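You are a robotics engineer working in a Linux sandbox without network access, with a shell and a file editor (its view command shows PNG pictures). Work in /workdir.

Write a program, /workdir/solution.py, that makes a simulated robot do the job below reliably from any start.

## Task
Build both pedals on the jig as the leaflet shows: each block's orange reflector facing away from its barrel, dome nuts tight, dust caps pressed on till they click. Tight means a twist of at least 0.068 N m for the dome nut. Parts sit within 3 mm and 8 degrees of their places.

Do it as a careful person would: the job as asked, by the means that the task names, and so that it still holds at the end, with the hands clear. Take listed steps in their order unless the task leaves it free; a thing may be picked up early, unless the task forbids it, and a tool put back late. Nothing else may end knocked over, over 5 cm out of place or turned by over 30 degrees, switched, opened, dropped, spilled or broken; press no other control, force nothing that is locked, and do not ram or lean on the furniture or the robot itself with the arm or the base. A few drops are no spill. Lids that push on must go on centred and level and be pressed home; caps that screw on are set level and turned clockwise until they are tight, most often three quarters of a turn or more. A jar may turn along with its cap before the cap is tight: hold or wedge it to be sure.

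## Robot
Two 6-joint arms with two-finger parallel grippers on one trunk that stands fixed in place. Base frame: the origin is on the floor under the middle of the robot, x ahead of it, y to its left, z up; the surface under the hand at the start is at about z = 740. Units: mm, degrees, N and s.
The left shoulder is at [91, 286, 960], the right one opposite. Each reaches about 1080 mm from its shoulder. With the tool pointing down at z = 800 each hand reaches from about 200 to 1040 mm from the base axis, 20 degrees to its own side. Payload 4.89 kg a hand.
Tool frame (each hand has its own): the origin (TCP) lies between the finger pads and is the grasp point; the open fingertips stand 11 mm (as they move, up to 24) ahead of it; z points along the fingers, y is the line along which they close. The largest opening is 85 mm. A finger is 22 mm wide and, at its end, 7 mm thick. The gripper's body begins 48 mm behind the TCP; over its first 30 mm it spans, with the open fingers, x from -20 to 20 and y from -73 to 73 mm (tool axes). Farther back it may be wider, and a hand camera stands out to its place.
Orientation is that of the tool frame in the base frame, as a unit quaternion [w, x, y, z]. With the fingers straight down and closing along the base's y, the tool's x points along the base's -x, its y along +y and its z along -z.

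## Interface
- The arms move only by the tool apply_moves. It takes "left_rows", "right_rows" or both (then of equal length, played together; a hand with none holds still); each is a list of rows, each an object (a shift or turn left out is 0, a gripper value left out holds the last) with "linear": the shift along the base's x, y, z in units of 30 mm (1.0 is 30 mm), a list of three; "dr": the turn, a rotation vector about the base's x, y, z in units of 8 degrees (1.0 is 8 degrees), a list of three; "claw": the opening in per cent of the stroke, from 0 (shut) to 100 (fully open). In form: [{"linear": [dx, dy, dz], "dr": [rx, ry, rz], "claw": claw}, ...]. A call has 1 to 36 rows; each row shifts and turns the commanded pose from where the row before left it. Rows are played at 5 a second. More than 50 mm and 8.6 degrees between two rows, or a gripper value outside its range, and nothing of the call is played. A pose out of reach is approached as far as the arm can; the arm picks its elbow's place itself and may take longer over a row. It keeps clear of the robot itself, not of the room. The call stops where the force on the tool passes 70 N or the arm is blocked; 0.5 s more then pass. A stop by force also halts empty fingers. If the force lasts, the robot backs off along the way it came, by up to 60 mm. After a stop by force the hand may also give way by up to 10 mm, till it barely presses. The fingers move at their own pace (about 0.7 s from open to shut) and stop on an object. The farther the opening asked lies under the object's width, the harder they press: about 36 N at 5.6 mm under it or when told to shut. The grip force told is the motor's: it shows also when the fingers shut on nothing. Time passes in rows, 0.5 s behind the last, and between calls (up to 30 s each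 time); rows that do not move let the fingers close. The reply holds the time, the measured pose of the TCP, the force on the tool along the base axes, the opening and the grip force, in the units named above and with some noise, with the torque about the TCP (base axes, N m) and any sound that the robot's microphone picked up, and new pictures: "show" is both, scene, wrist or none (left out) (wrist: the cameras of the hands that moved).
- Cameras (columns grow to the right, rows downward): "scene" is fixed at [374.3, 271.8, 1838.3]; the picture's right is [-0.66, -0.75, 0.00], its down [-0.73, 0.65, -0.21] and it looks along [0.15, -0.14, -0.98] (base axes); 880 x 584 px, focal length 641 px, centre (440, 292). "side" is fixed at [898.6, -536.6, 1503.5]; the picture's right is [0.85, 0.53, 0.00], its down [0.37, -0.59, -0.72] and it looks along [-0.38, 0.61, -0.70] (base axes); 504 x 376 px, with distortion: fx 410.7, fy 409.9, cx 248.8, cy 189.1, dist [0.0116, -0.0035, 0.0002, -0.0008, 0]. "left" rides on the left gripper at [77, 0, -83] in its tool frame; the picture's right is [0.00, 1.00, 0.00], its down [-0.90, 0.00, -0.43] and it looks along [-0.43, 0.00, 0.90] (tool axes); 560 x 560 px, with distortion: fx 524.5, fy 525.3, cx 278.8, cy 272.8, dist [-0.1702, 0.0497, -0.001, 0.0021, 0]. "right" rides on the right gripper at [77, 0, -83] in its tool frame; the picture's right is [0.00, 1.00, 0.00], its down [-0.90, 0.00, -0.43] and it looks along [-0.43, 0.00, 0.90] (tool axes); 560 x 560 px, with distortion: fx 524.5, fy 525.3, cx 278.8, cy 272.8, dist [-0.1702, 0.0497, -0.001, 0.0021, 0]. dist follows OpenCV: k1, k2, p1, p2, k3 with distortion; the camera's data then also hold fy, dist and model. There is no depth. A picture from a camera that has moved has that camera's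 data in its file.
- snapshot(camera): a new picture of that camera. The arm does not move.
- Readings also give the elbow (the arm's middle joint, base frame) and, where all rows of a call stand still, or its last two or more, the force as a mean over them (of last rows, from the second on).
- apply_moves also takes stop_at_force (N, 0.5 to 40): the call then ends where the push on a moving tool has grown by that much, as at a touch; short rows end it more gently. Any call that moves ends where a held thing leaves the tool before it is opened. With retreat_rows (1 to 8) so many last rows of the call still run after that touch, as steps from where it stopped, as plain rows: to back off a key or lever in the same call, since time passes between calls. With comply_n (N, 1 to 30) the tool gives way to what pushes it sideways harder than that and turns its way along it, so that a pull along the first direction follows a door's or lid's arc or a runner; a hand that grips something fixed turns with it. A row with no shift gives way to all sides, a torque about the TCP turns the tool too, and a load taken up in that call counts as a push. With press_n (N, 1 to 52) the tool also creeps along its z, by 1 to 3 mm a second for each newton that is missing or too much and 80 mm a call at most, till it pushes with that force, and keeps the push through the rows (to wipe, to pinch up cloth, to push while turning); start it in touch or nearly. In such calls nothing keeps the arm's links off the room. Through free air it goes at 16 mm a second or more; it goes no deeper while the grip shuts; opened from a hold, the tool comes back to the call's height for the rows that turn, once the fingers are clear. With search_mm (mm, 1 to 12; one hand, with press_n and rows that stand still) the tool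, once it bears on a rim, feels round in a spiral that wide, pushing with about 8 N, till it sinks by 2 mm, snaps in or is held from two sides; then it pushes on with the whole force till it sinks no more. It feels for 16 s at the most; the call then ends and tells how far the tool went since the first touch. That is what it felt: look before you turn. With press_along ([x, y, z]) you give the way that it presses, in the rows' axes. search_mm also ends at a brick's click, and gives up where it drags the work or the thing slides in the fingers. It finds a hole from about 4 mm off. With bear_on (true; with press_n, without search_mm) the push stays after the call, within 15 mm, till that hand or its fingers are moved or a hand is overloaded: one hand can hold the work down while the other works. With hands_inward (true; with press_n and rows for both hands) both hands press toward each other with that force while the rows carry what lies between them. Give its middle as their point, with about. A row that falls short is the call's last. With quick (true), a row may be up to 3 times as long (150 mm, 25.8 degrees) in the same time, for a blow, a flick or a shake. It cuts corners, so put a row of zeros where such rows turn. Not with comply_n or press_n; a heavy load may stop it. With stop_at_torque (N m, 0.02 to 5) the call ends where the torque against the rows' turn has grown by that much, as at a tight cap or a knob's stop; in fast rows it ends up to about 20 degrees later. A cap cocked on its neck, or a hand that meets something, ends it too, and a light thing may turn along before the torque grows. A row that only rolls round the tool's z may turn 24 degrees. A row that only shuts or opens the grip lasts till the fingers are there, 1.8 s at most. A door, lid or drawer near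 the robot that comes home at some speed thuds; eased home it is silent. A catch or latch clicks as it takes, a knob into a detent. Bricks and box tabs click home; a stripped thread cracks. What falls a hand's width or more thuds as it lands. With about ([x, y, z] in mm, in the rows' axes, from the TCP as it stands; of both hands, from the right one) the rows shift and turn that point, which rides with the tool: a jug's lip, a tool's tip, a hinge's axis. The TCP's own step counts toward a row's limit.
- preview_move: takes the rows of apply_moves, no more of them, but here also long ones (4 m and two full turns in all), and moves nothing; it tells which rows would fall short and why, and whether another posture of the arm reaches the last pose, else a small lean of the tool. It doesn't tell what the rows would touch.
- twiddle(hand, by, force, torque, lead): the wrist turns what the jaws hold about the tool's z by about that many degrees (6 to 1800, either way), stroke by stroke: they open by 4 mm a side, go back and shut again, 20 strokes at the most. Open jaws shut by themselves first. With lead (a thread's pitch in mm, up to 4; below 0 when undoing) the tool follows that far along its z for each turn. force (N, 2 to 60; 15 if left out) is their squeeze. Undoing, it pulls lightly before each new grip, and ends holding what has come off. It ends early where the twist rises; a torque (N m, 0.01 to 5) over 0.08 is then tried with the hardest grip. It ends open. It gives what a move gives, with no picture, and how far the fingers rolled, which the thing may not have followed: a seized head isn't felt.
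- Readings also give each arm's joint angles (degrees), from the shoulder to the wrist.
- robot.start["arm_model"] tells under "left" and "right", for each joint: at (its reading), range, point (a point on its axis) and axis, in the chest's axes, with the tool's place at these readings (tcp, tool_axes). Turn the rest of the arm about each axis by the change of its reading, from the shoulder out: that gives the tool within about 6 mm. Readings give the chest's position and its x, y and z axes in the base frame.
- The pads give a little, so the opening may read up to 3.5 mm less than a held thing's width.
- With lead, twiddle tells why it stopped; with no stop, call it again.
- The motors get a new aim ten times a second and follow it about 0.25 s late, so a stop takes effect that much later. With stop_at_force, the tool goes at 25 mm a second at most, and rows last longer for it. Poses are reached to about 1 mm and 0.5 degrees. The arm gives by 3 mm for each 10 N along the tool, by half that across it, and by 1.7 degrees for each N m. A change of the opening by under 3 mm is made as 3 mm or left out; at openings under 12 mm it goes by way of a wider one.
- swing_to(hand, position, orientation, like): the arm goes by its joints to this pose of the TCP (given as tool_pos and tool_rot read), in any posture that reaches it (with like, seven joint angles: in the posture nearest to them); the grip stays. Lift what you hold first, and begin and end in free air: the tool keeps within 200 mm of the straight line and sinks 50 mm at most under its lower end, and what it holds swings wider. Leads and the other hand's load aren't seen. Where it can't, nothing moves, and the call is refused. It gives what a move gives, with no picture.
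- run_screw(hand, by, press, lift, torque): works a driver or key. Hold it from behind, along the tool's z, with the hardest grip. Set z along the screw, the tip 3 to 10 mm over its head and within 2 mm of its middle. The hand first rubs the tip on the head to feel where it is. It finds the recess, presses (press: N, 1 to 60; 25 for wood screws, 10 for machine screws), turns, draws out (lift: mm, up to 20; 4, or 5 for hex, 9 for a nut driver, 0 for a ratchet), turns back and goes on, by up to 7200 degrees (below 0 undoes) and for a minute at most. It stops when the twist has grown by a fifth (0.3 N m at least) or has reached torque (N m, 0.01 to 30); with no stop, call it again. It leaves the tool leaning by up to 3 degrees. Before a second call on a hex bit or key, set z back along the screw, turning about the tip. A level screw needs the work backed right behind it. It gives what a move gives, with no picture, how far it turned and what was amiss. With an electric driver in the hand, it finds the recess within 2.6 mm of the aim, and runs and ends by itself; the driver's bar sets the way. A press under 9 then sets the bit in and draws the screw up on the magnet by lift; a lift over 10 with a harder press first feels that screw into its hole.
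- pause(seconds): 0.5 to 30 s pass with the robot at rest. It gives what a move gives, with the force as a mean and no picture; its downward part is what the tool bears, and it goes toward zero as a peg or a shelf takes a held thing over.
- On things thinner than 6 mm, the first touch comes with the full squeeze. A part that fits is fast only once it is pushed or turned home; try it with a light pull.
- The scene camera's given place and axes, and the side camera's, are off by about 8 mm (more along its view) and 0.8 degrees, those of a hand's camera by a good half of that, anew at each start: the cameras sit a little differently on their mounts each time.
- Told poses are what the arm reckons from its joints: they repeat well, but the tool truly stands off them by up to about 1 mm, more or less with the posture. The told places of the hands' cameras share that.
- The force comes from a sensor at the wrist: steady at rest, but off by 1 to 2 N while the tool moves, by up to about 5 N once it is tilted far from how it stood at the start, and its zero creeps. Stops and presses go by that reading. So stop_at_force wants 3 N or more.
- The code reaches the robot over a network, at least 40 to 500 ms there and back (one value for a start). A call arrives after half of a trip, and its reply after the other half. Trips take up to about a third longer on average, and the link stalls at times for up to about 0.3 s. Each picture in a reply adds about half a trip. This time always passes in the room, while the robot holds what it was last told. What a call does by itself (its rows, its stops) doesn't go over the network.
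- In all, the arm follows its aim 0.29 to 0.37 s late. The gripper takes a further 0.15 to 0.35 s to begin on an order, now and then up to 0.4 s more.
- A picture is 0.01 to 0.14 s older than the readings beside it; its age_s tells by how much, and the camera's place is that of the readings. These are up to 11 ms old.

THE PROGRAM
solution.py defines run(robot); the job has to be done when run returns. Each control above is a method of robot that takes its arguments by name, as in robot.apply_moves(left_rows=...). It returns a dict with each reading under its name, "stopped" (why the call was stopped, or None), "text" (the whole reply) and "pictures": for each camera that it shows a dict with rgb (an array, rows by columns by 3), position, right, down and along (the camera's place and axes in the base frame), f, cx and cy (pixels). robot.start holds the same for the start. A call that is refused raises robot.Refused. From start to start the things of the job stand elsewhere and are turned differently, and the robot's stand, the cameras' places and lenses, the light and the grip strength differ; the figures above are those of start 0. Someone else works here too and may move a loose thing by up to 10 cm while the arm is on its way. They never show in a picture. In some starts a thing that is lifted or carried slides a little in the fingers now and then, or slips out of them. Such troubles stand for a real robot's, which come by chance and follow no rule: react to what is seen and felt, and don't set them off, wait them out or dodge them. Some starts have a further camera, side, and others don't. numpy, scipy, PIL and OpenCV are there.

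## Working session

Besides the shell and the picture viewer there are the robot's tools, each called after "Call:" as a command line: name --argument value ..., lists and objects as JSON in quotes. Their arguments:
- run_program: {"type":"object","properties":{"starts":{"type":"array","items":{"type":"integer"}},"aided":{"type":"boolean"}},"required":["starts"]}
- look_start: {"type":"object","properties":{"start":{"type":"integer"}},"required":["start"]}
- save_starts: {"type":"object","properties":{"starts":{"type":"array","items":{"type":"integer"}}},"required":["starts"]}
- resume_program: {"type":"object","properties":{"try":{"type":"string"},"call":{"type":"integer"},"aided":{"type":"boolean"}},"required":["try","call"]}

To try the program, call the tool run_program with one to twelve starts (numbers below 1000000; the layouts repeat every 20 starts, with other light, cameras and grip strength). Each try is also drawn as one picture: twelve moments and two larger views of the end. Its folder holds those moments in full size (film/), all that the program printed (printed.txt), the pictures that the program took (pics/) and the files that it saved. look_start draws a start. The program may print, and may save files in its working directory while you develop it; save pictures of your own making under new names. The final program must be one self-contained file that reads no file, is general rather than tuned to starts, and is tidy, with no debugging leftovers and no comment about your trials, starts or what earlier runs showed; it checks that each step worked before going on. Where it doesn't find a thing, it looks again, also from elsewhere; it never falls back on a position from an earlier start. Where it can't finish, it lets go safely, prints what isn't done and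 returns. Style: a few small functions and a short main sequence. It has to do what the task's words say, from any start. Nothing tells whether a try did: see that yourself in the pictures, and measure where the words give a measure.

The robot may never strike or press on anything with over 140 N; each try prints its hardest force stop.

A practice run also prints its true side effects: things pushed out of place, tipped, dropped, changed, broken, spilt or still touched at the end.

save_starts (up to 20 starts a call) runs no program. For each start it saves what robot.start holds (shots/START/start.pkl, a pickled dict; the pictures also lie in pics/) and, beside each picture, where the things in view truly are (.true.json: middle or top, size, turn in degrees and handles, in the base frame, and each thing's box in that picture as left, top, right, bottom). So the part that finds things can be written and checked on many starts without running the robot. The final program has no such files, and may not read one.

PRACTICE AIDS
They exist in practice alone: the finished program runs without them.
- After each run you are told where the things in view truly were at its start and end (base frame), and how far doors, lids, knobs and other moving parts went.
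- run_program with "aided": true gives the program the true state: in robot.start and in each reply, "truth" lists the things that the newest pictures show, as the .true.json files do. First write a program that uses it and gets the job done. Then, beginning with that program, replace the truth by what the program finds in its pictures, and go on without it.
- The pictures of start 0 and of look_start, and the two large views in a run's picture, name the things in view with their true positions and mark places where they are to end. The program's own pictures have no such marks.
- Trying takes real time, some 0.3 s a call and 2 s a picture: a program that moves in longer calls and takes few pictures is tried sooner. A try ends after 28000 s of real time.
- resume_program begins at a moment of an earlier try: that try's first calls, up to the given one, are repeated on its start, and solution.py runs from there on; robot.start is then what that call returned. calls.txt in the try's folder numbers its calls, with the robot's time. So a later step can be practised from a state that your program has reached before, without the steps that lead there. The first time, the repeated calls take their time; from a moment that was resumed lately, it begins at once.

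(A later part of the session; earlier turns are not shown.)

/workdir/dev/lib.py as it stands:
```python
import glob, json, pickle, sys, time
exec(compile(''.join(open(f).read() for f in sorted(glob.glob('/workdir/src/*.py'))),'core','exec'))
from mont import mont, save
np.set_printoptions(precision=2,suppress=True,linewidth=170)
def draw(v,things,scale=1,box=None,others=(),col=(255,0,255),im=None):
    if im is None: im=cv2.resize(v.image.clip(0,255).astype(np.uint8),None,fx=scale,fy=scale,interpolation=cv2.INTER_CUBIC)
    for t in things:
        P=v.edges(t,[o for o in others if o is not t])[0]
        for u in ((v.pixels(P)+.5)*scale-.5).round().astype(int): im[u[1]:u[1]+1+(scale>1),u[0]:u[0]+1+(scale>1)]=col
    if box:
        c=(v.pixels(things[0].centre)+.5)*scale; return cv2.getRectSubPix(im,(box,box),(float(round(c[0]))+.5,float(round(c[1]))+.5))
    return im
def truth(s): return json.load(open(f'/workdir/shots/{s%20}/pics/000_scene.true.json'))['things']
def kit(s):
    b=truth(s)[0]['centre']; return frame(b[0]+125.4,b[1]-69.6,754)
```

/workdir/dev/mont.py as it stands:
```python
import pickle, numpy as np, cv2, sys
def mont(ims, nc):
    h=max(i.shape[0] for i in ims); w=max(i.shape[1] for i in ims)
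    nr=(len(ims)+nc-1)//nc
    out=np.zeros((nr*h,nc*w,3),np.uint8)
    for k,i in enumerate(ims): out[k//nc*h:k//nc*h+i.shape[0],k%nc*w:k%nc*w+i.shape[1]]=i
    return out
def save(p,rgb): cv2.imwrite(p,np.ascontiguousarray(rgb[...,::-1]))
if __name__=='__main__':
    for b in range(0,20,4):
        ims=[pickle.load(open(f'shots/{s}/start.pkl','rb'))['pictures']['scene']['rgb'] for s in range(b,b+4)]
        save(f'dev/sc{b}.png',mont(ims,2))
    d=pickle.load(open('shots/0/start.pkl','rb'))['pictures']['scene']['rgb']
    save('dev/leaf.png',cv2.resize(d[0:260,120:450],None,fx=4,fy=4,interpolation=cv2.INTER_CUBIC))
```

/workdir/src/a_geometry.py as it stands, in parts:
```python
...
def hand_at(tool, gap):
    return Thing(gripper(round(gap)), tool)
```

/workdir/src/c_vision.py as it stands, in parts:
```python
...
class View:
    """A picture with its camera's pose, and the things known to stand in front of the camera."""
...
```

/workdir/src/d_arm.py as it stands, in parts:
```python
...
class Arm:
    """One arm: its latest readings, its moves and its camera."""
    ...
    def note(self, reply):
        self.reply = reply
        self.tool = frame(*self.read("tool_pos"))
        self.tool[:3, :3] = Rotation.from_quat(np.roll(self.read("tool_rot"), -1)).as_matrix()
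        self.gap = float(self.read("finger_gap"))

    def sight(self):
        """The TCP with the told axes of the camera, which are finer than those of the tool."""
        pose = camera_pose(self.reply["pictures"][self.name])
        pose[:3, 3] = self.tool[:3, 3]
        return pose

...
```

Call:
run_program --starts '[1,6,12,17]' --aided true

```text
start 1: the program ran to its end; ended at 118 s after 63 calls; force stops 0; side effects: none; picture: runs/008_start1/film.png
truly, at the start (base frame, mm): ball bearing middle [656.0, 114.0, 764.0], turned -90.0 degrees; inner plate with tie rods middle [861.0, 274.0, 806.0], turned -90.0 degrees; pedal barrel middle [698.0, 369.0, 790.0], turned 84.0 degrees; outer plate middle [701.0, 269.0, 764.0], turned -90.0 degrees; rubber block middle [855.0, 51.0, 790.0], turned -59.0 degrees; rubber block middle [888.0, 500.0, 753.0], turned 39.0 degrees; ball bearing middle [656.0, -26.0, 764.0], turned -90.0 degrees; inner plate with tie rods middle [861.0, -186.0, 806.0], turned -90.0 degrees; pedal barrel middle [795.0, -258.0, 790.0], turned 178.0 degrees; outer plate middle [701.0, -181.0, 764.0], turned -90.0 degrees; rubber block middle [781.0, -156.0, 790.0], turned 180.0 degrees; rubber block middle [772.0, -310.0, 790.0], turned -65.0 degrees; dome nut middle [631.0, 244.0, 768.0], turned -90.0 degrees; dome nut middle [631.0, 304.0, 768.0], turned -90.0 degrees; dust cap middle [763.0, 278.0, 763.0], turned 101.0 degrees; dome nut middle [631.0, -156.0, 768.0], turned -90.0 degrees
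truly, at the end (base frame, mm): ball bearing middle [656.0, 114.0, 764.0], turned -90.0 degrees; inner plate with tie rods middle [861.0, 274.0, 806.0], turned -90.0 degrees; pedal barrel middle [698.0, 369.0, 790.0], turned 84.0 degrees; outer plate middle [701.0, 269.0, 764.0], turned -90.0 degrees; rubber block middle [855.0, 51.0, 790.0], turned -59.0 degrees; rubber block middle [888.0, 500.0, 753.0], turned 39.0 degrees; ball bearing middle [656.0, -26.0, 764.0], turned -90.0 degrees; inner plate with tie rods middle [861.0, -186.0, 806.0], turned -90.0 degrees; pedal barrel middle [795.0, -258.0, 790.0], turned 178.0 degrees; outer plate middle [701.0, -181.0, 764.0], turned -90.0 degrees; rubber block middle [781.0, -156.0, 790.0], turned 180.0 degrees; rubber block middle [772.0, -310.0, 790.0], turned -65.0 degrees; dome nut middle [631.0, 244.0, 768.0], turned -90.0 degrees; dome nut middle [631.0, 304.0, 768.0], turned -90.0 degrees; dust cap middle [763.0, 278.0, 763.0], turned 101.0 degrees; dome nut middle [631.0, -156.0, 768.0], turned -90.0 degrees
 ]
left None [72.9 -1.3  1.3] [ 1.3 52.9  0.  48.9 74.1 89.7  1.3] [ 0.7 -0.6 -0.8 -0.2 -0.2 -0.3]
left None [281.9  -2.7 112.7] [  2.7  24.4   0.   98.3 123.   89.7 112.6] [-0.7 -0.4  0.4 -0.   0.3  0.1]
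left None [113.1  -6.3 116.3] [  6.3  36.8   0.   61.   97.8  90.1 116.3] [ 0.   0.7  0.   0.  -0.1 -0.1]
left None [151.3 -13.9  74.2] [ 13.9  32.7   0.   71.  103.6  90.3  74.1] [-0.5 -0.4  0.5 -0.3 -0.3 -0.1]
left None [178.  -13.5  13. ] [ 13.5  25.6   0.   77.2 102.7  90.1  13. ] [ 1.  -0.1  0.   0.5  0.1 -0.1]
left None [228.    4.7  -4.7] [ -4.8  18.1   0.   87.9 105.8  89.5  -4.7] [-0.5  0.   0.   0.   0.1  0.5]
left None [227.7  21.1 -21. ] [-21.1  18.2   0.   87.8 106.   90.1 -21.1] [ 0.4  0.2 -0.4 -0.1 -0.  -0.1]
left None [141.5  14.3 -94. ] [-14.3  31.2   0.   68.6  99.6  90.  -94. ] [-0.7  0.2 -0.5 -0.3  0.   0.2]
left None [123.2  -3.3  83.1] [ 3.3 34.3  0.  63.7 97.7 90.2 83.1] [-0.4 -0.2 -0.1  0.2 -0.2 -0.3]
left None [106.   10.6 -10.4] [-10.6  37.1   0.   59.1  96.   89.9 -10.4] [ 0.   0.2 -0.2 -0.2  0.2  0.1]
right None [209.3   9.8  -9.8] [  9.8  20.9   0.   84.  104.6  90.1   9.8] [ 0.2 -1.   0.   0.   0.3  0.1]
right None [428.1  13.4 -11.9] [ 13.4  23.4   0.  123.3 174.2  96.3  11.9] [ 0.1 -0.3  0.4  0.  -0.2  0. ]
right None [190.3   8.3  71.6] [  8.3  35.7   0.   79.9 115.7  90.1 -71.6] [0.3 1.  0.3 0.1 0.1 0.1]
right None [261.8   6.1  73.8] [  6.   14.2   0.   94.5 108.8  90.1 -73.9] [-0.5 -0.8 -0.6  0.1  0.1  0.1]
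right None [52.5  7.4 -6.3] [ 7.4 56.9  0.  41.4 70.6 86.7  6.4] [ 0.5 -0.4 -0.2 -0.2 -0.1  0.1]
right None [ 193.4    7.7 -117.8] [  7.7  35.3   0.   80.5 116.1  90.  117.7] [ 0.5  0.3  0.   0.   0.1 -0.2]
right None [ 163.1   18.5 -128.5] [ 18.5  29.    0.   73.7 102.9  90.1 128.5] [ 0.  -0.   0.   0.   0.1 -0.2]
right None [111.5  20.7 -80.7] [20.7 38.9  0.  60.6 99.4 90.3 80.7] [ 0.4  0.2  0.6  0.  -0.3  0.2]
right None [137.6  20.6 -20.6] [20.6 31.8  0.  67.6 99.1 90.1 20.6] [-0.1 -0.5 -0.1  0.   0.3  0.2]
right None [212.9   3.8  -3.8] [  3.8  20.4   0.   84.7 105.2  89.9   3.8] [-0.1  0.1  0.   0.  -0.1 -0.1]
right None [234.5 -13.   13. ] [-13.1  17.1   0.   89.2 106.4  89.8 -13. ] [ 0.3  0.5 -0.2  0.  -0.1 -0.2]
right None [142.6  -7.1  87.1] [ -7.2  31.1   0.   68.8 100.   90.1 -87.2] [ 0.5  0.  -0.3 -0.   0.2  0. ]
right None [100.4  10.2 -90.1] [10.3 38.1  0.  57.5 95.7 90.2 90.1] [-0.2  0.3 -0.7 -0.1 -0.2 -0.1]
right None [102.8  -3.7   3.7] [-3.7 37.8  0.  58.1 95.8 90.1 -3.6] [0.1 0.  1.1 0.  0.1 0.1]

start 6: the program ran to its end; ended at 116 s after 63 calls; force stops 0; side effects: none; picture: runs/008_start6/film.png
truly, at the start (base frame, mm): ball bearing middle [656.0, 114.0, 764.0], turned -90.0 degrees; inner plate with tie rods middle [861.0, 274.0, 806.0], turned -90.0 degrees; pedal barrel middle [862.0, 444.0, 790.0], turned 113.0 degrees; outer plate middle [701.0, 269.0, 764.0], turned -90.0 degrees; rubber block middle [781.0, 244.0, 790.0], turned 180.0 degrees; rubber block middle [786.0, 502.0, 752.0], turned 175.0 degrees; ball bearing middle [656.0, -26.0, 764.0], turned -90.0 degrees; inner plate with tie rods middle [861.0, -186.0, 806.0], turned -90.0 degrees; pedal barrel middle [839.0, -392.0, 776.0], turned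 31.0 degrees; outer plate middle [701.0, -181.0, 764.0], turned -90.0 degrees; rubber block middle [856.0, 126.0, 790.0], turned -173.0 degrees; rubber block middle [729.0, -382.0, 776.0], turned -71.0 degrees; dome nut middle [631.0, 244.0, 768.0], turned -90.0 degrees; dome nut middle [631.0, 304.0, 768.0], turned -90.0 degrees; dust cap middle [787.0, 362.0, 763.0], turned 159.0 degrees; dome nut middle [631.0, -156.0, 768.0], turned -90.0 degrees
truly, at the end (base frame, mm): ball bearing middle [656.0, 114.0, 764.0], turned -90.0 degrees; inner plate with tie rods middle [861.0, 274.0, 806.0], turned -90.0 degrees; pedal barrel middle [862.0, 444.0, 790.0], turned 113.0 degrees; outer plate middle [701.0, 269.0, 764.0], turned -90.0 degrees; rubber block middle [781.0, 244.0, 790.0], turned 180.0 degrees; rubber block middle [786.0, 502.0, 752.0], turned 175.0 degrees; ball bearing middle [656.0, -26.0, 764.0], turned -90.0 degrees; inner plate with tie rods middle [861.0, -186.0, 806.0], turned -90.0 degrees; pedal barrel middle [839.0, -392.0, 776.0], turned 31.0 degrees; outer plate middle [701.0, -181.0, 764.0], turned -90.0 degrees; rubber block middle [856.0, 126.0, 790.0], turned -173.0 degrees; rubber block middle [729.0, -382.0, 776.0], turned -71.0 degrees; dome nut middle [631.0, 244.0, 768.0], turned -90.0 degrees; dome nut middle [631.0, 304.0, 768.0], turned -90.0 degrees; dust cap middle [787.0, 362.0, 763.0], turned 159.0 degrees; dome nut middle [631.0, -156.0, 768.0], turned -90.0 degrees
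-0.4  0.5] [ 0.4 51.2  0.  52.3 75.5 89.8  0.6] [-0.4 -0.1  0.1 -0.1  0.   0. ]
left None [292.5  -1.9 112.1] [  1.9  23.1   0.  100.2 123.1  90.1 112.1] [-0.4  0.2  0.7 -0.2 -0.1 -0.1]
left None [124.   -5.6 115.8] [  5.6  35.1   0.   63.9  98.8  90.1 115.8] [ 0.5  0.2 -0.2 -0.2 -0.1 -0.1]
left None [164.5 -13.2  73. ] [ 13.2  30.6   0.   74.1 104.8  90.   73.1] [-0.1 -0.  -0.1  0.3  0.1  0.1]
left None [190.6 -12.8  13. ] [ 12.8  23.9   0.   79.9 103.8  90.   12.9] [ 0.  -0.1  0.3 -0.2 -0.1  0. ]
left None [237.8   5.5  -6. ] [ -5.5  16.6   0.   89.8 106.2  90.2  -5.9] [ 0.5 -0.3 -0.4  0.5  0.2 -0.1]
left None [234.7  22.5 -22.4] [-22.5  17.1   0.   89.2 106.4  89.7 -22.4] [-0.5  0.5  0.5 -0.1 -0.1  0.3]
left None [151.6  15.4 -95.1] [-15.4  29.8   0.   71.  100.8  89.8 -95.1] [ 0.2 -0.2  0.6 -0.3 -0.2  0. ]
left None [136.3  -2.5  82.2] [ 2.5 32.2  0.  67.1 99.2 89.9 82.2] [-0.1  0.7  0.3  0.2  0.1 -0.1]
left None [115.8  11.5 -11.5] [-11.5  35.5   0.   61.8  97.2  89.9 -11.5] [-0.2 -0.3  0.4  0.   0.1  0.1]
right None [214.9  10.9 -10.9] [ 10.9  20.    0.   85.2 105.2  90.   10.8] [-0.2 -0.9 -1.   0.  -0.   0. ]
right None [429.6  15.  -13.3] [ 14.9  22.9   0.  123.5 173.2  96.9  13.3] [ 0.5  0.6  0.7 -0.   0.3  0.1]
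right None [194.5   9.2  70.7] [  9.1  34.9   0.   80.9 115.8  90.  -70.8] [ 0.2  0.7 -1.2  0.1  0.  -0.2]
right None [267.5   7.1  72.8] [  7.   13.4   0.   95.6 108.9  90.  -72.9] [ 0.2 -0.2  0.5  0.1  0.  -0.2]
right None [58.5  8.3 -6.9] [ 8.2 55.8  0.  43.7 71.6 86.3  6.9] [ 0.8  0.1  0.  -0.4  0.   0.2]
right None [ 198.9    8.6 -118.8] [  8.6  34.5   0.   81.8 116.3  90.  118.7] [-0.2 -0.1 -0.5  0.1 -0.   0. ]
right None [ 165.1   19.5 -129.6] [ 19.4  28.6   0.   74.3 102.9  90.  129.6] [-0.1  0.8  0.3  0.1 -0.   0. ]
right None [115.3  21.7 -81.6] [21.7 38.2  0.  61.6 99.7 90.2 81.6] [ 0.7 -0.4 -0.2 -0.1 -0.2  0.1]
right None [142.7  21.7 -21.8] [ 21.6  31.1   0.   68.8 100.1  89.9  21.7] [-0.2  0.7 -0.1  0.1 -0.1 -0.2]
right None [217.8   4.8  -4.9] [  4.8  19.7   0.   85.7 105.1  90.1   4.9] [ 0.3 -0.6  0.6  0.1  0.2  0.2]
right None [240.4 -12.2  12.8] [-12.3  16.1   0.   90.3 106.2  90.  -12.7] [-0.9  0.1 -0.9 -0.6  0.2 -0.1]
right None [151.1  -6.5  86.2] [ -6.5  29.8   0.   70.9 100.6  89.7 -86.2] [-0.4  0.3  0.6  0.3 -0.3 -0.2]
right None [105.1  11.2 -91. ] [11.2 37.3  0.  58.8 95.8 90.2 91. ] [ 0.4 -0.9  0.1 -0.2 -0.2  0.3]
right None [108.6  -3.    2.7] [-3.  36.7  0.  59.9 96.1 89.9 -2.7] [-0.6 -0.2  0.7  0.3  0.5 -0.1]

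start 12: the program ran to its end; ended at 141 s after 61 calls; force stops 0; side effects: none; picture: runs/008_start12/film.png
truly, at the start (base frame, mm): ball bearing middle [656.0, 264.0, 764.0], turned -90.0 degrees; inner plate with tie rods middle [861.0, 424.0, 806.0], turned -90.0 degrees; pedal barrel middle [888.0, 542.0, 790.0], turned 59.0 degrees; outer plate middle [701.0, 419.0, 764.0], turned -90.0 degrees; rubber block middle [843.0, 201.0, 790.0], turned 140.0 degrees; rubber block middle [767.0, 588.0, 790.0], turned 107.0 degrees; ball bearing middle [656.0, 124.0, 764.0], turned -90.0 degrees; inner plate with tie rods middle [861.0, -36.0, 806.0], turned -90.0 degrees; pedal barrel middle [832.0, -112.0, 790.0], turned -47.0 degrees; outer plate middle [701.0, -31.0, 764.0], turned -90.0 degrees; rubber block middle [859.0, 78.0, 790.0], turned -161.0 degrees; rubber block middle [769.0, -157.0, 790.0], turned 8.0 degrees; dome nut middle [631.0, 394.0, 768.0], turned -90.0 degrees; dome nut middle [631.0, 454.0, 768.0], turned -90.0 degrees; dust cap middle [901.0, 430.0, 763.0], turned 80.0 degrees; dome nut middle [631.0, -6.0, 768.0], turned -90.0 degrees
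truly, at the end (base frame, mm): ball bearing middle [656.0, 264.0, 764.0], turned -90.0 degrees; inner plate with tie rods middle [861.0, 424.0, 806.0], turned -90.0 degrees; pedal barrel middle [888.0, 542.0, 790.0], turned 59.0 degrees; outer plate middle [701.0, 419.0, 764.0], turned -90.0 degrees; rubber block middle [843.0, 201.0, 790.0], turned 140.0 degrees; rubber block middle [767.0, 588.0, 790.0], turned 107.0 degrees; ball bearing middle [656.0, 124.0, 764.0], turned -90.0 degrees; inner plate with tie rods middle [861.0, -36.0, 806.0], turned -90.0 degrees; pedal barrel middle [832.0, -112.0, 790.0], turned -47.0 degrees; outer plate middle [701.0, -31.0, 764.0], turned -90.0 degrees; rubber block middle [859.0, 78.0, 790.0], turned -161.0 degrees; rubber block middle [769.0, -157.0, 790.0], turned 8.0 degrees; dome nut middle [631.0, 394.0, 768.0], turned -90.0 degrees; dome nut middle [631.0, 454.0, 768.0], turned -90.0 degrees; dust cap middle [901.0, 430.0, 763.0], turned 80.0 degrees; dome nut middle [631.0, -6.0, 768.0], turned -90.0 degrees
2 77.6 94.5 -8.4] [ 0.2 -0.4  0.4  0.3  0.1 -0.2]
left None [310.6  11.4  98.6] [-11.4  20.8   0.  103.5 124.3  89.9  98.6] [-0.2 -0.5  0.2  0.   0.1 -0.1]
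left None [148.8   5.2 104.8] [ -5.2  31.2   0.   70.3 101.7  90.3 104.8] [-0.3 -0.2  0.   0.  -0.2  0.3]
left None [203.8  -1.8  61.9] [  1.8  24.9   0.   82.7 107.4  89.9  61.9] [-0.2  0.4  0.4 -0.1  0.3 -0.2]
left None [228.4  -0.6   1. ] [  0.6  18.1   0.   87.8 105.9  90.    0.9] [-0.4 -0.5  0.  -0.3 -0.   0. ]
left None [240.2  18.4 -18.6] [-18.4  16.3   0.   90.3 106.6  89.9 -18.6] [ 0.1  0.  -0.2  0.2 -0.   0.1]
left None [202.8  33.4 -33.7] [-33.5  21.9   0.   82.6 104.5  89.9 -33.6] [ 0.6 -0.2  0.   0.2 -0.   0. ]
left None [ 129.4   25.6 -105.2] [ -25.6   33.2    0.    65.5   98.6   90.  -105.2] [-0.3  0.5  0.  -0.4 -0.1  0.1]
left None [151.6   8.4  71.4] [ -8.4  29.7   0.   71.1 100.8  90.1  71.4] [ 0.3 -0.7 -0.4  0.2 -0.1 -0.1]
left None [102.   21.5 -21.1] [-21.5  37.8   0.   58.   95.5  90.  -21.2] [ 0.4 -0.2 -0.2 -0.3  0.2  0.1]
right None [155.   22.3 -22.3] [ 22.3  29.    0.   71.9 100.5  90.3  22.3] [-0.4 -0.5 -0.5  0.   0.3  0.5]
right None [350.3  28.8 -25.8] [ 28.8  29.8   0.  110.5 165.4 102.9  25.9] [-0.2 -0.3 -0.1 -0.1 -0.  -0.3]
right None [140.2  19.5  60.3] [ 19.5  42.4   0.   68.1 110.5  90.  -60.4] [ 0.3  0.9 -0.4  0.1 -0.   0. ]
right None [214.9  19.6  60.2] [ 19.7  21.2   0.   85.1 106.3  90.  -60.3] [-0.1 -0.3  0.1  0.1 -0.1 -0.1]
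out of reach (np.float64(10.34720652311728), np.float64(17.046718789950425), np.float64(-15.148638057839289))
right None [ 141.3   19.1 -128.8] [ 19.   42.2   0.   68.5 110.4  89.8 128.7] [ 1.2  0.7  0.5 -0.3 -0.1  0.4]
right None [  94.7   29.3 -139. ] [ 29.3  40.    0.   55.8  96.   90.2 139. ] [-0.3 -0.3 -0.2 -0.3 -0.  -0.3]
right None [ 40.7  30.4 -90.6] [30.4 52.6  0.  36.4 88.9 89.8 90.7] [-0.2  0.5  0.7  0.3  0.2  0.1]
right None [ 69.5  30.9 -31.2] [30.9 44.   0.  47.5 91.5 89.8 31.2] [ 0.5 -0.5  0.1  0.3  0.  -0.2]
right None [172.   16.5 -16.3] [ 16.5  26.6   0.   75.8 102.4  89.9  16.3] [-0.5  0.1  0.2 -0.2 -0.  -0.1]
right None [228.2   0.7  -0.5] [  0.7  18.1   0.   87.9 105.9  90.3   0.5] [ 0.2  0.   0.1 -0.2  0.1  0.3]
right None [129.9   4.4  75.4] [  4.4  33.1   0.   65.6  98.6  89.8 -75.3] [ 0.1  0.3  0.1  0.2 -0.2 -0.3]
right None [  50.2   20.7 -100.6] [ 20.7  47.9   0.   40.4  88.1  90.  100.6] [ 0.  -0.1  0.1 -0.1 -0.1  0.2]
right None [84.6  7.3 -7.4] [ 7.3 41.   0.  52.6 93.6 90.   7.4] [ 0.   0.3  0.2  0.1 -0.   0. ]

start 17: the program ran to its end; ended at 124 s after 63 calls; force stops 0; side effects: none; picture: runs/008_start17/film.png
truly, at the start (base frame, mm): ball bearing middle [606.0, 164.0, 764.0], turned -90.0 degrees; inner plate with tie rods middle [811.0, 324.0, 806.0], turned -90.0 degrees; pedal barrel middle [704.0, 421.0, 790.0], turned 12.0 degrees; outer plate middle [651.0, 319.0, 764.0], turned -90.0 degrees; rubber block middle [731.0, 294.0, 790.0], turned -180.0 degrees; rubber block middle [759.0, 420.0, 790.0], turned 28.0 degrees; ball bearing middle [606.0, 24.0, 764.0], turned -90.0 degrees; inner plate with tie rods middle [811.0, -136.0, 806.0], turned -90.0 degrees; pedal barrel middle [702.0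, -260.0, 790.0], turned -76.0 degrees; outer plate middle [651.0, -131.0, 764.0], turned -90.0 degrees; rubber block middle [791.0, 80.0, 790.0], turned -14.0 degrees; rubber block middle [741.0, -209.0, 790.0], turned -88.0 degrees; dome nut middle [581.0, 294.0, 768.0], turned -90.0 degrees; dome nut middle [581.0, 354.0, 768.0], turned -90.0 degrees; dust cap middle [1043.0, 491.0, 749.0], turned -94.0 degrees; dome nut middle [581.0, -106.0, 768.0], turned -90.0 degrees
truly, at the end (base frame, mm): ball bearing middle [606.0, 164.0, 764.0], turned -90.0 degrees; inner plate with tie rods middle [811.0, 324.0, 806.0], turned -90.0 degrees; pedal barrel middle [704.0, 421.0, 790.0], turned 12.0 degrees; outer plate middle [651.0, 319.0, 764.0], turned -90.0 degrees; rubber block middle [731.0, 294.0, 790.0], turned -180.0 degrees; rubber block middle [759.0, 420.0, 790.0], turned 28.0 degrees; ball bearing middle [606.0, 24.0, 764.0], turned -90.0 degrees; inner plate with tie rods middle [811.0, -136.0, 806.0], turned -90.0 degrees; pedal barrel middle [702.0, -260.0, 790.0], turned -76.0 degrees; outer plate middle [651.0, -131.0, 764.0], turned -90.0 degrees; rubber block middle [791.0, 80.0, 790.0], turned -14.0 degrees; rubber block middle [741.0, -209.0, 790.0], turned -88.0 degrees; dust cap middle [1043.0, 491.0, 749.0], turned -94.0 degrees; dome nut middle [581.0, -106.0, 768.0], turned -90.0 degrees; dust cap middle [782.0, -287.0, 763.0], turned 77.0 degrees
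 0.5  0.1 -0.3  0.3  0.1 -0.2]
left None [332.9   2.1 108. ] [ -2.2  18.1   0.  107.4 125.4  90.  107.9] [ 0.2  0.2  0.  -0.1 -0.1 -0.1]
left None [164.9  -2.5 112.6] [  2.4  28.7   0.   74.1 102.6  90.  112.6] [-0.1  0.7  0.3 -0.1 -0.1 -0.1]
left None [210.9 -10.5  68.7] [ 10.5  23.9   0.   84.3 108.1  90.   68.7] [-0.4  0.4  0.1  0.3  0.  -0.2]
left None [234.9  -9.7   8.5] [  9.7  17.    0.   89.2 106.3  89.8   8.5] [-0.4 -0.4 -0.8 -0.4 -0.   0.2]
left None [268.5  10.2 -11.9] [-10.2  11.9   0.   95.8 107.4  89.9 -11.9] [-0.1  0.1 -0.2  0.2  0.3  0.2]
left None [253.   27.1 -28.3] [-27.1  14.6   0.   92.8 107.8  90.1 -28.4] [-0.5  0.4  0.7 -0.2 -0.3 -0.3]
left None [ 173.6   19.1 -100.7] [ -19.1   26.3    0.    76.1  102.5   90.2 -100.7] [-0.1 -0.1 -0.5  0.1  0.2 -0. ]
left None [174.    0.6  77.8] [ -0.6  26.2   0.   76.3 102.6  90.2  77.8] [ 0.2  0.1 -0.4  0.1 -0.2 -0. ]
left None [142.4  15.  -16.4] [-15.   31.2   0.   68.6 100.   89.7 -16.4] [-0.9 -0.4 -0.3 -0.1 -0.2  0.2]
right None [235.1  15.8 -15.8] [ 15.7  17.    0.   89.4 106.1  90.2  15.7] [ 0.1 -0.6  0.2  0.   0.2  0.3]
right None [446.5  21.5 -19.3] [ 21.4  21.4   0.  126.3 174.   99.8  19.2] [-0.5 -0.1  0.5  0.1 -0.  -0.1]
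right None [220.1  13.3  66.7] [ 13.3  31.8   0.   86.3 118.   90.  -66.8] [-0.6 -0.1 -0.3 -0.   0.  -0.2]
right None [291.5  12.   68. ] [ 12.    9.9   0.  100.  110.   89.9 -68.1] [ 0.3 -0.2  0.5 -0.  -0.2 -0. ]
right None [ 88.2  11.7 -10.3] [11.7 50.4  0.  53.8 76.6 84.7 10.2] [ 1.   0.5 -0.1 -0.1  0.   0.1]
right None [ 227.1   12.7 -122.6] [ 12.7  31.    0.   87.6 118.8  89.7 122.6] [-0.5 -0.6 -0.5 -0.   0.3 -0. ]
right None [ 179.9   24.2 -134.2] [ 24.2  26.4   0.   77.6 104.   90.2 134.2] [ 0.3  0.4  0.3 -0.  -0.1 -0.1]
right None [128.5  25.8 -87.4] [ 25.8  36.2   0.   65.2 101.7  90.2  87.4] [-0.5  0.   0.1  0.1 -0.2 -0.3]
right None [149.4  26.3 -27.8] [ 26.3  29.9   0.   70.6 100.   90.3  27.8] [ 0.4  0.8 -0.9 -0.   0.3  0.5]
right None [246.9   9.1 -10.5] [  9.1  15.3   0.   91.6 107.1  89.8  10.5] [ 0.1 -0.5  0.  -0.1 -0.1 -0.2]
right None [287.6  -9.3   7.9] [ -9.3   9.2   0.   99.3 108.6  89.8  -7.9] [-0.  -0.7  0.8 -0.1 -0.1 -0.2]
right None [195.7  -3.4  81.6] [ -3.4  23.    0.   81.1 104.6  90.2 -81.7] [-0.4  0.8 -0.4  0.3  0.1  0.5]
right None [129.8  14.7 -96.4] [14.7 33.2  0.  65.5 98.8 89.9 96.4] [-1.2  0.8 -0.5  0.1  0.1 -0.1]
right None [ 1.511e+02 -1.000e-01 -1.100e+00] [ -0.2  29.8   0.   70.9 100.7  89.8   1.2] [ 0.4  0.1 -0.6 -0.2  0.  -0.2]
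```

```bash
cd /workdir && head -c 1500 runs/008_start1/printed.txt; cat >> dev/lib.py <<'EOF'
def calls(run):
    out=[]
    with open(f'/workdir/runs/{run}/calls.pkl','rb') as f:
        while True:
            try: out.append(pickle.load(f))
            except (EOFError,pickle.UnpicklingError): return out
def decoded(reply):
    if not reply.get('pictures'): return reply
    return {**reply,'pictures':{k:{**p,'rgb':cv2.imdecode(p['rgb'],1)} for k,p in reply['pictures'].items()}}
class Stub:
    def __init__(s,start): s.start=decoded(start)
def views_of(run):
    C=calls(run); st=Stub(C[0][2]); arms={n:Arm(st,n) for n in ('left','right')}; V={'left':[],'right':[]}
    for i,(name,kw,r) in enumerate(C[1:],1):
        for n,a in arms.items():
            if name=='apply_moves' and n in (r.get('pictures') or {}):
                a.note(decoded(r)); v=View(a.reply['pictures'][n],a.sight()@a.mount,[hand_at(a.tool,a.gap)]); v.sight=a.sight(); v.call=i; v.tool=a.tool; v.truth=r.get('truth'); V[n].append(v)
    return arms,V,C
EOF
cd dev && python -c "
from lib import *
arms,V,C=views_of('008_start6')
save('a.png',cv2.resize(mont([v.image.astype(np.uint8) for v in V['left']],5),None,fx=.7,fy=.7,interpolation=cv2.INTER_AREA))
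"
```

```text
{'stopped': None, 'text': 'right hand would fall short: row 1 (row 1: joint 3 at its end (1 is at the shoulder); short by 624.0 mm and 0.0 degrees; no clear posture reaches the last pose from here)', 'right hand would fall short': 'row 1 (row 1: joint 3 at its end (1 is at the shoulder); short by 624.0 mm and 0.0 degrees; no clear posture reaches the last pose from here)', 'truth': [{'name': 'ball bearing', 'centre': [656.0, 114.0, 764.0], 'size': [24.0, 24.0, 7.0], 'yaw': -90.0, 'tilt': 0, 'foot_top_z': [761.0, 768.0]}, {'name': 'inner plate with tie rods', 'centre': [861.0, 274.0, 806.0], 'size': [88.0, 26.0, 88.0], 'yaw': -90.0, 'tilt': 0, 'foot_top_z': [762.0, 849.0]}, {'name': 'pedal barrel', 'centre': [698.0, 369.0, 790.0], 'size': [22.0, 22.0, 72.0], 'yaw': 84.0, 'tilt': 0, 'foot_top_z': [754.0, 826.0]}, {'name': 'outer plate', 'centre': [701.0, 269.0, 764.0], 'size': [88.0, 26.0, 4.0], 'yaw': -90.0, 'tilt': 0, 'foot_top_z': [762.0, 766.0]}, {'name': 'rubber block', 'centre': [855.0, 51.0, 790.0], 'size': [24.0, 25.0, 72.0], 'yaw': -59.0, 'tilt': 0, 'foot_top_z': [754.0, 826.0]}, {'name': 'rubber block', 'centre': [888.0, 500.0, 753.0], 'size': [24.0, 25.0, 72.0], 'yaw': 39.0, 'tilt': 88, 'foot_top_z': [739.0, 768.0]}, {'name': 'ball bearing', 'centre': [656.0, -26.0, 764.0], 'size': [24.0, 24.0, 7.0], 'yaw': -90.0, 'tilt': 0, 'foot_top_z': [761.0, 768.0]}, {'name': 'inner plate with tie rods', 'centre': [861.0, -186.0, 806.0], 'size': [88.0, 26.0, 88.0], 'yaw': -90.0,
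```

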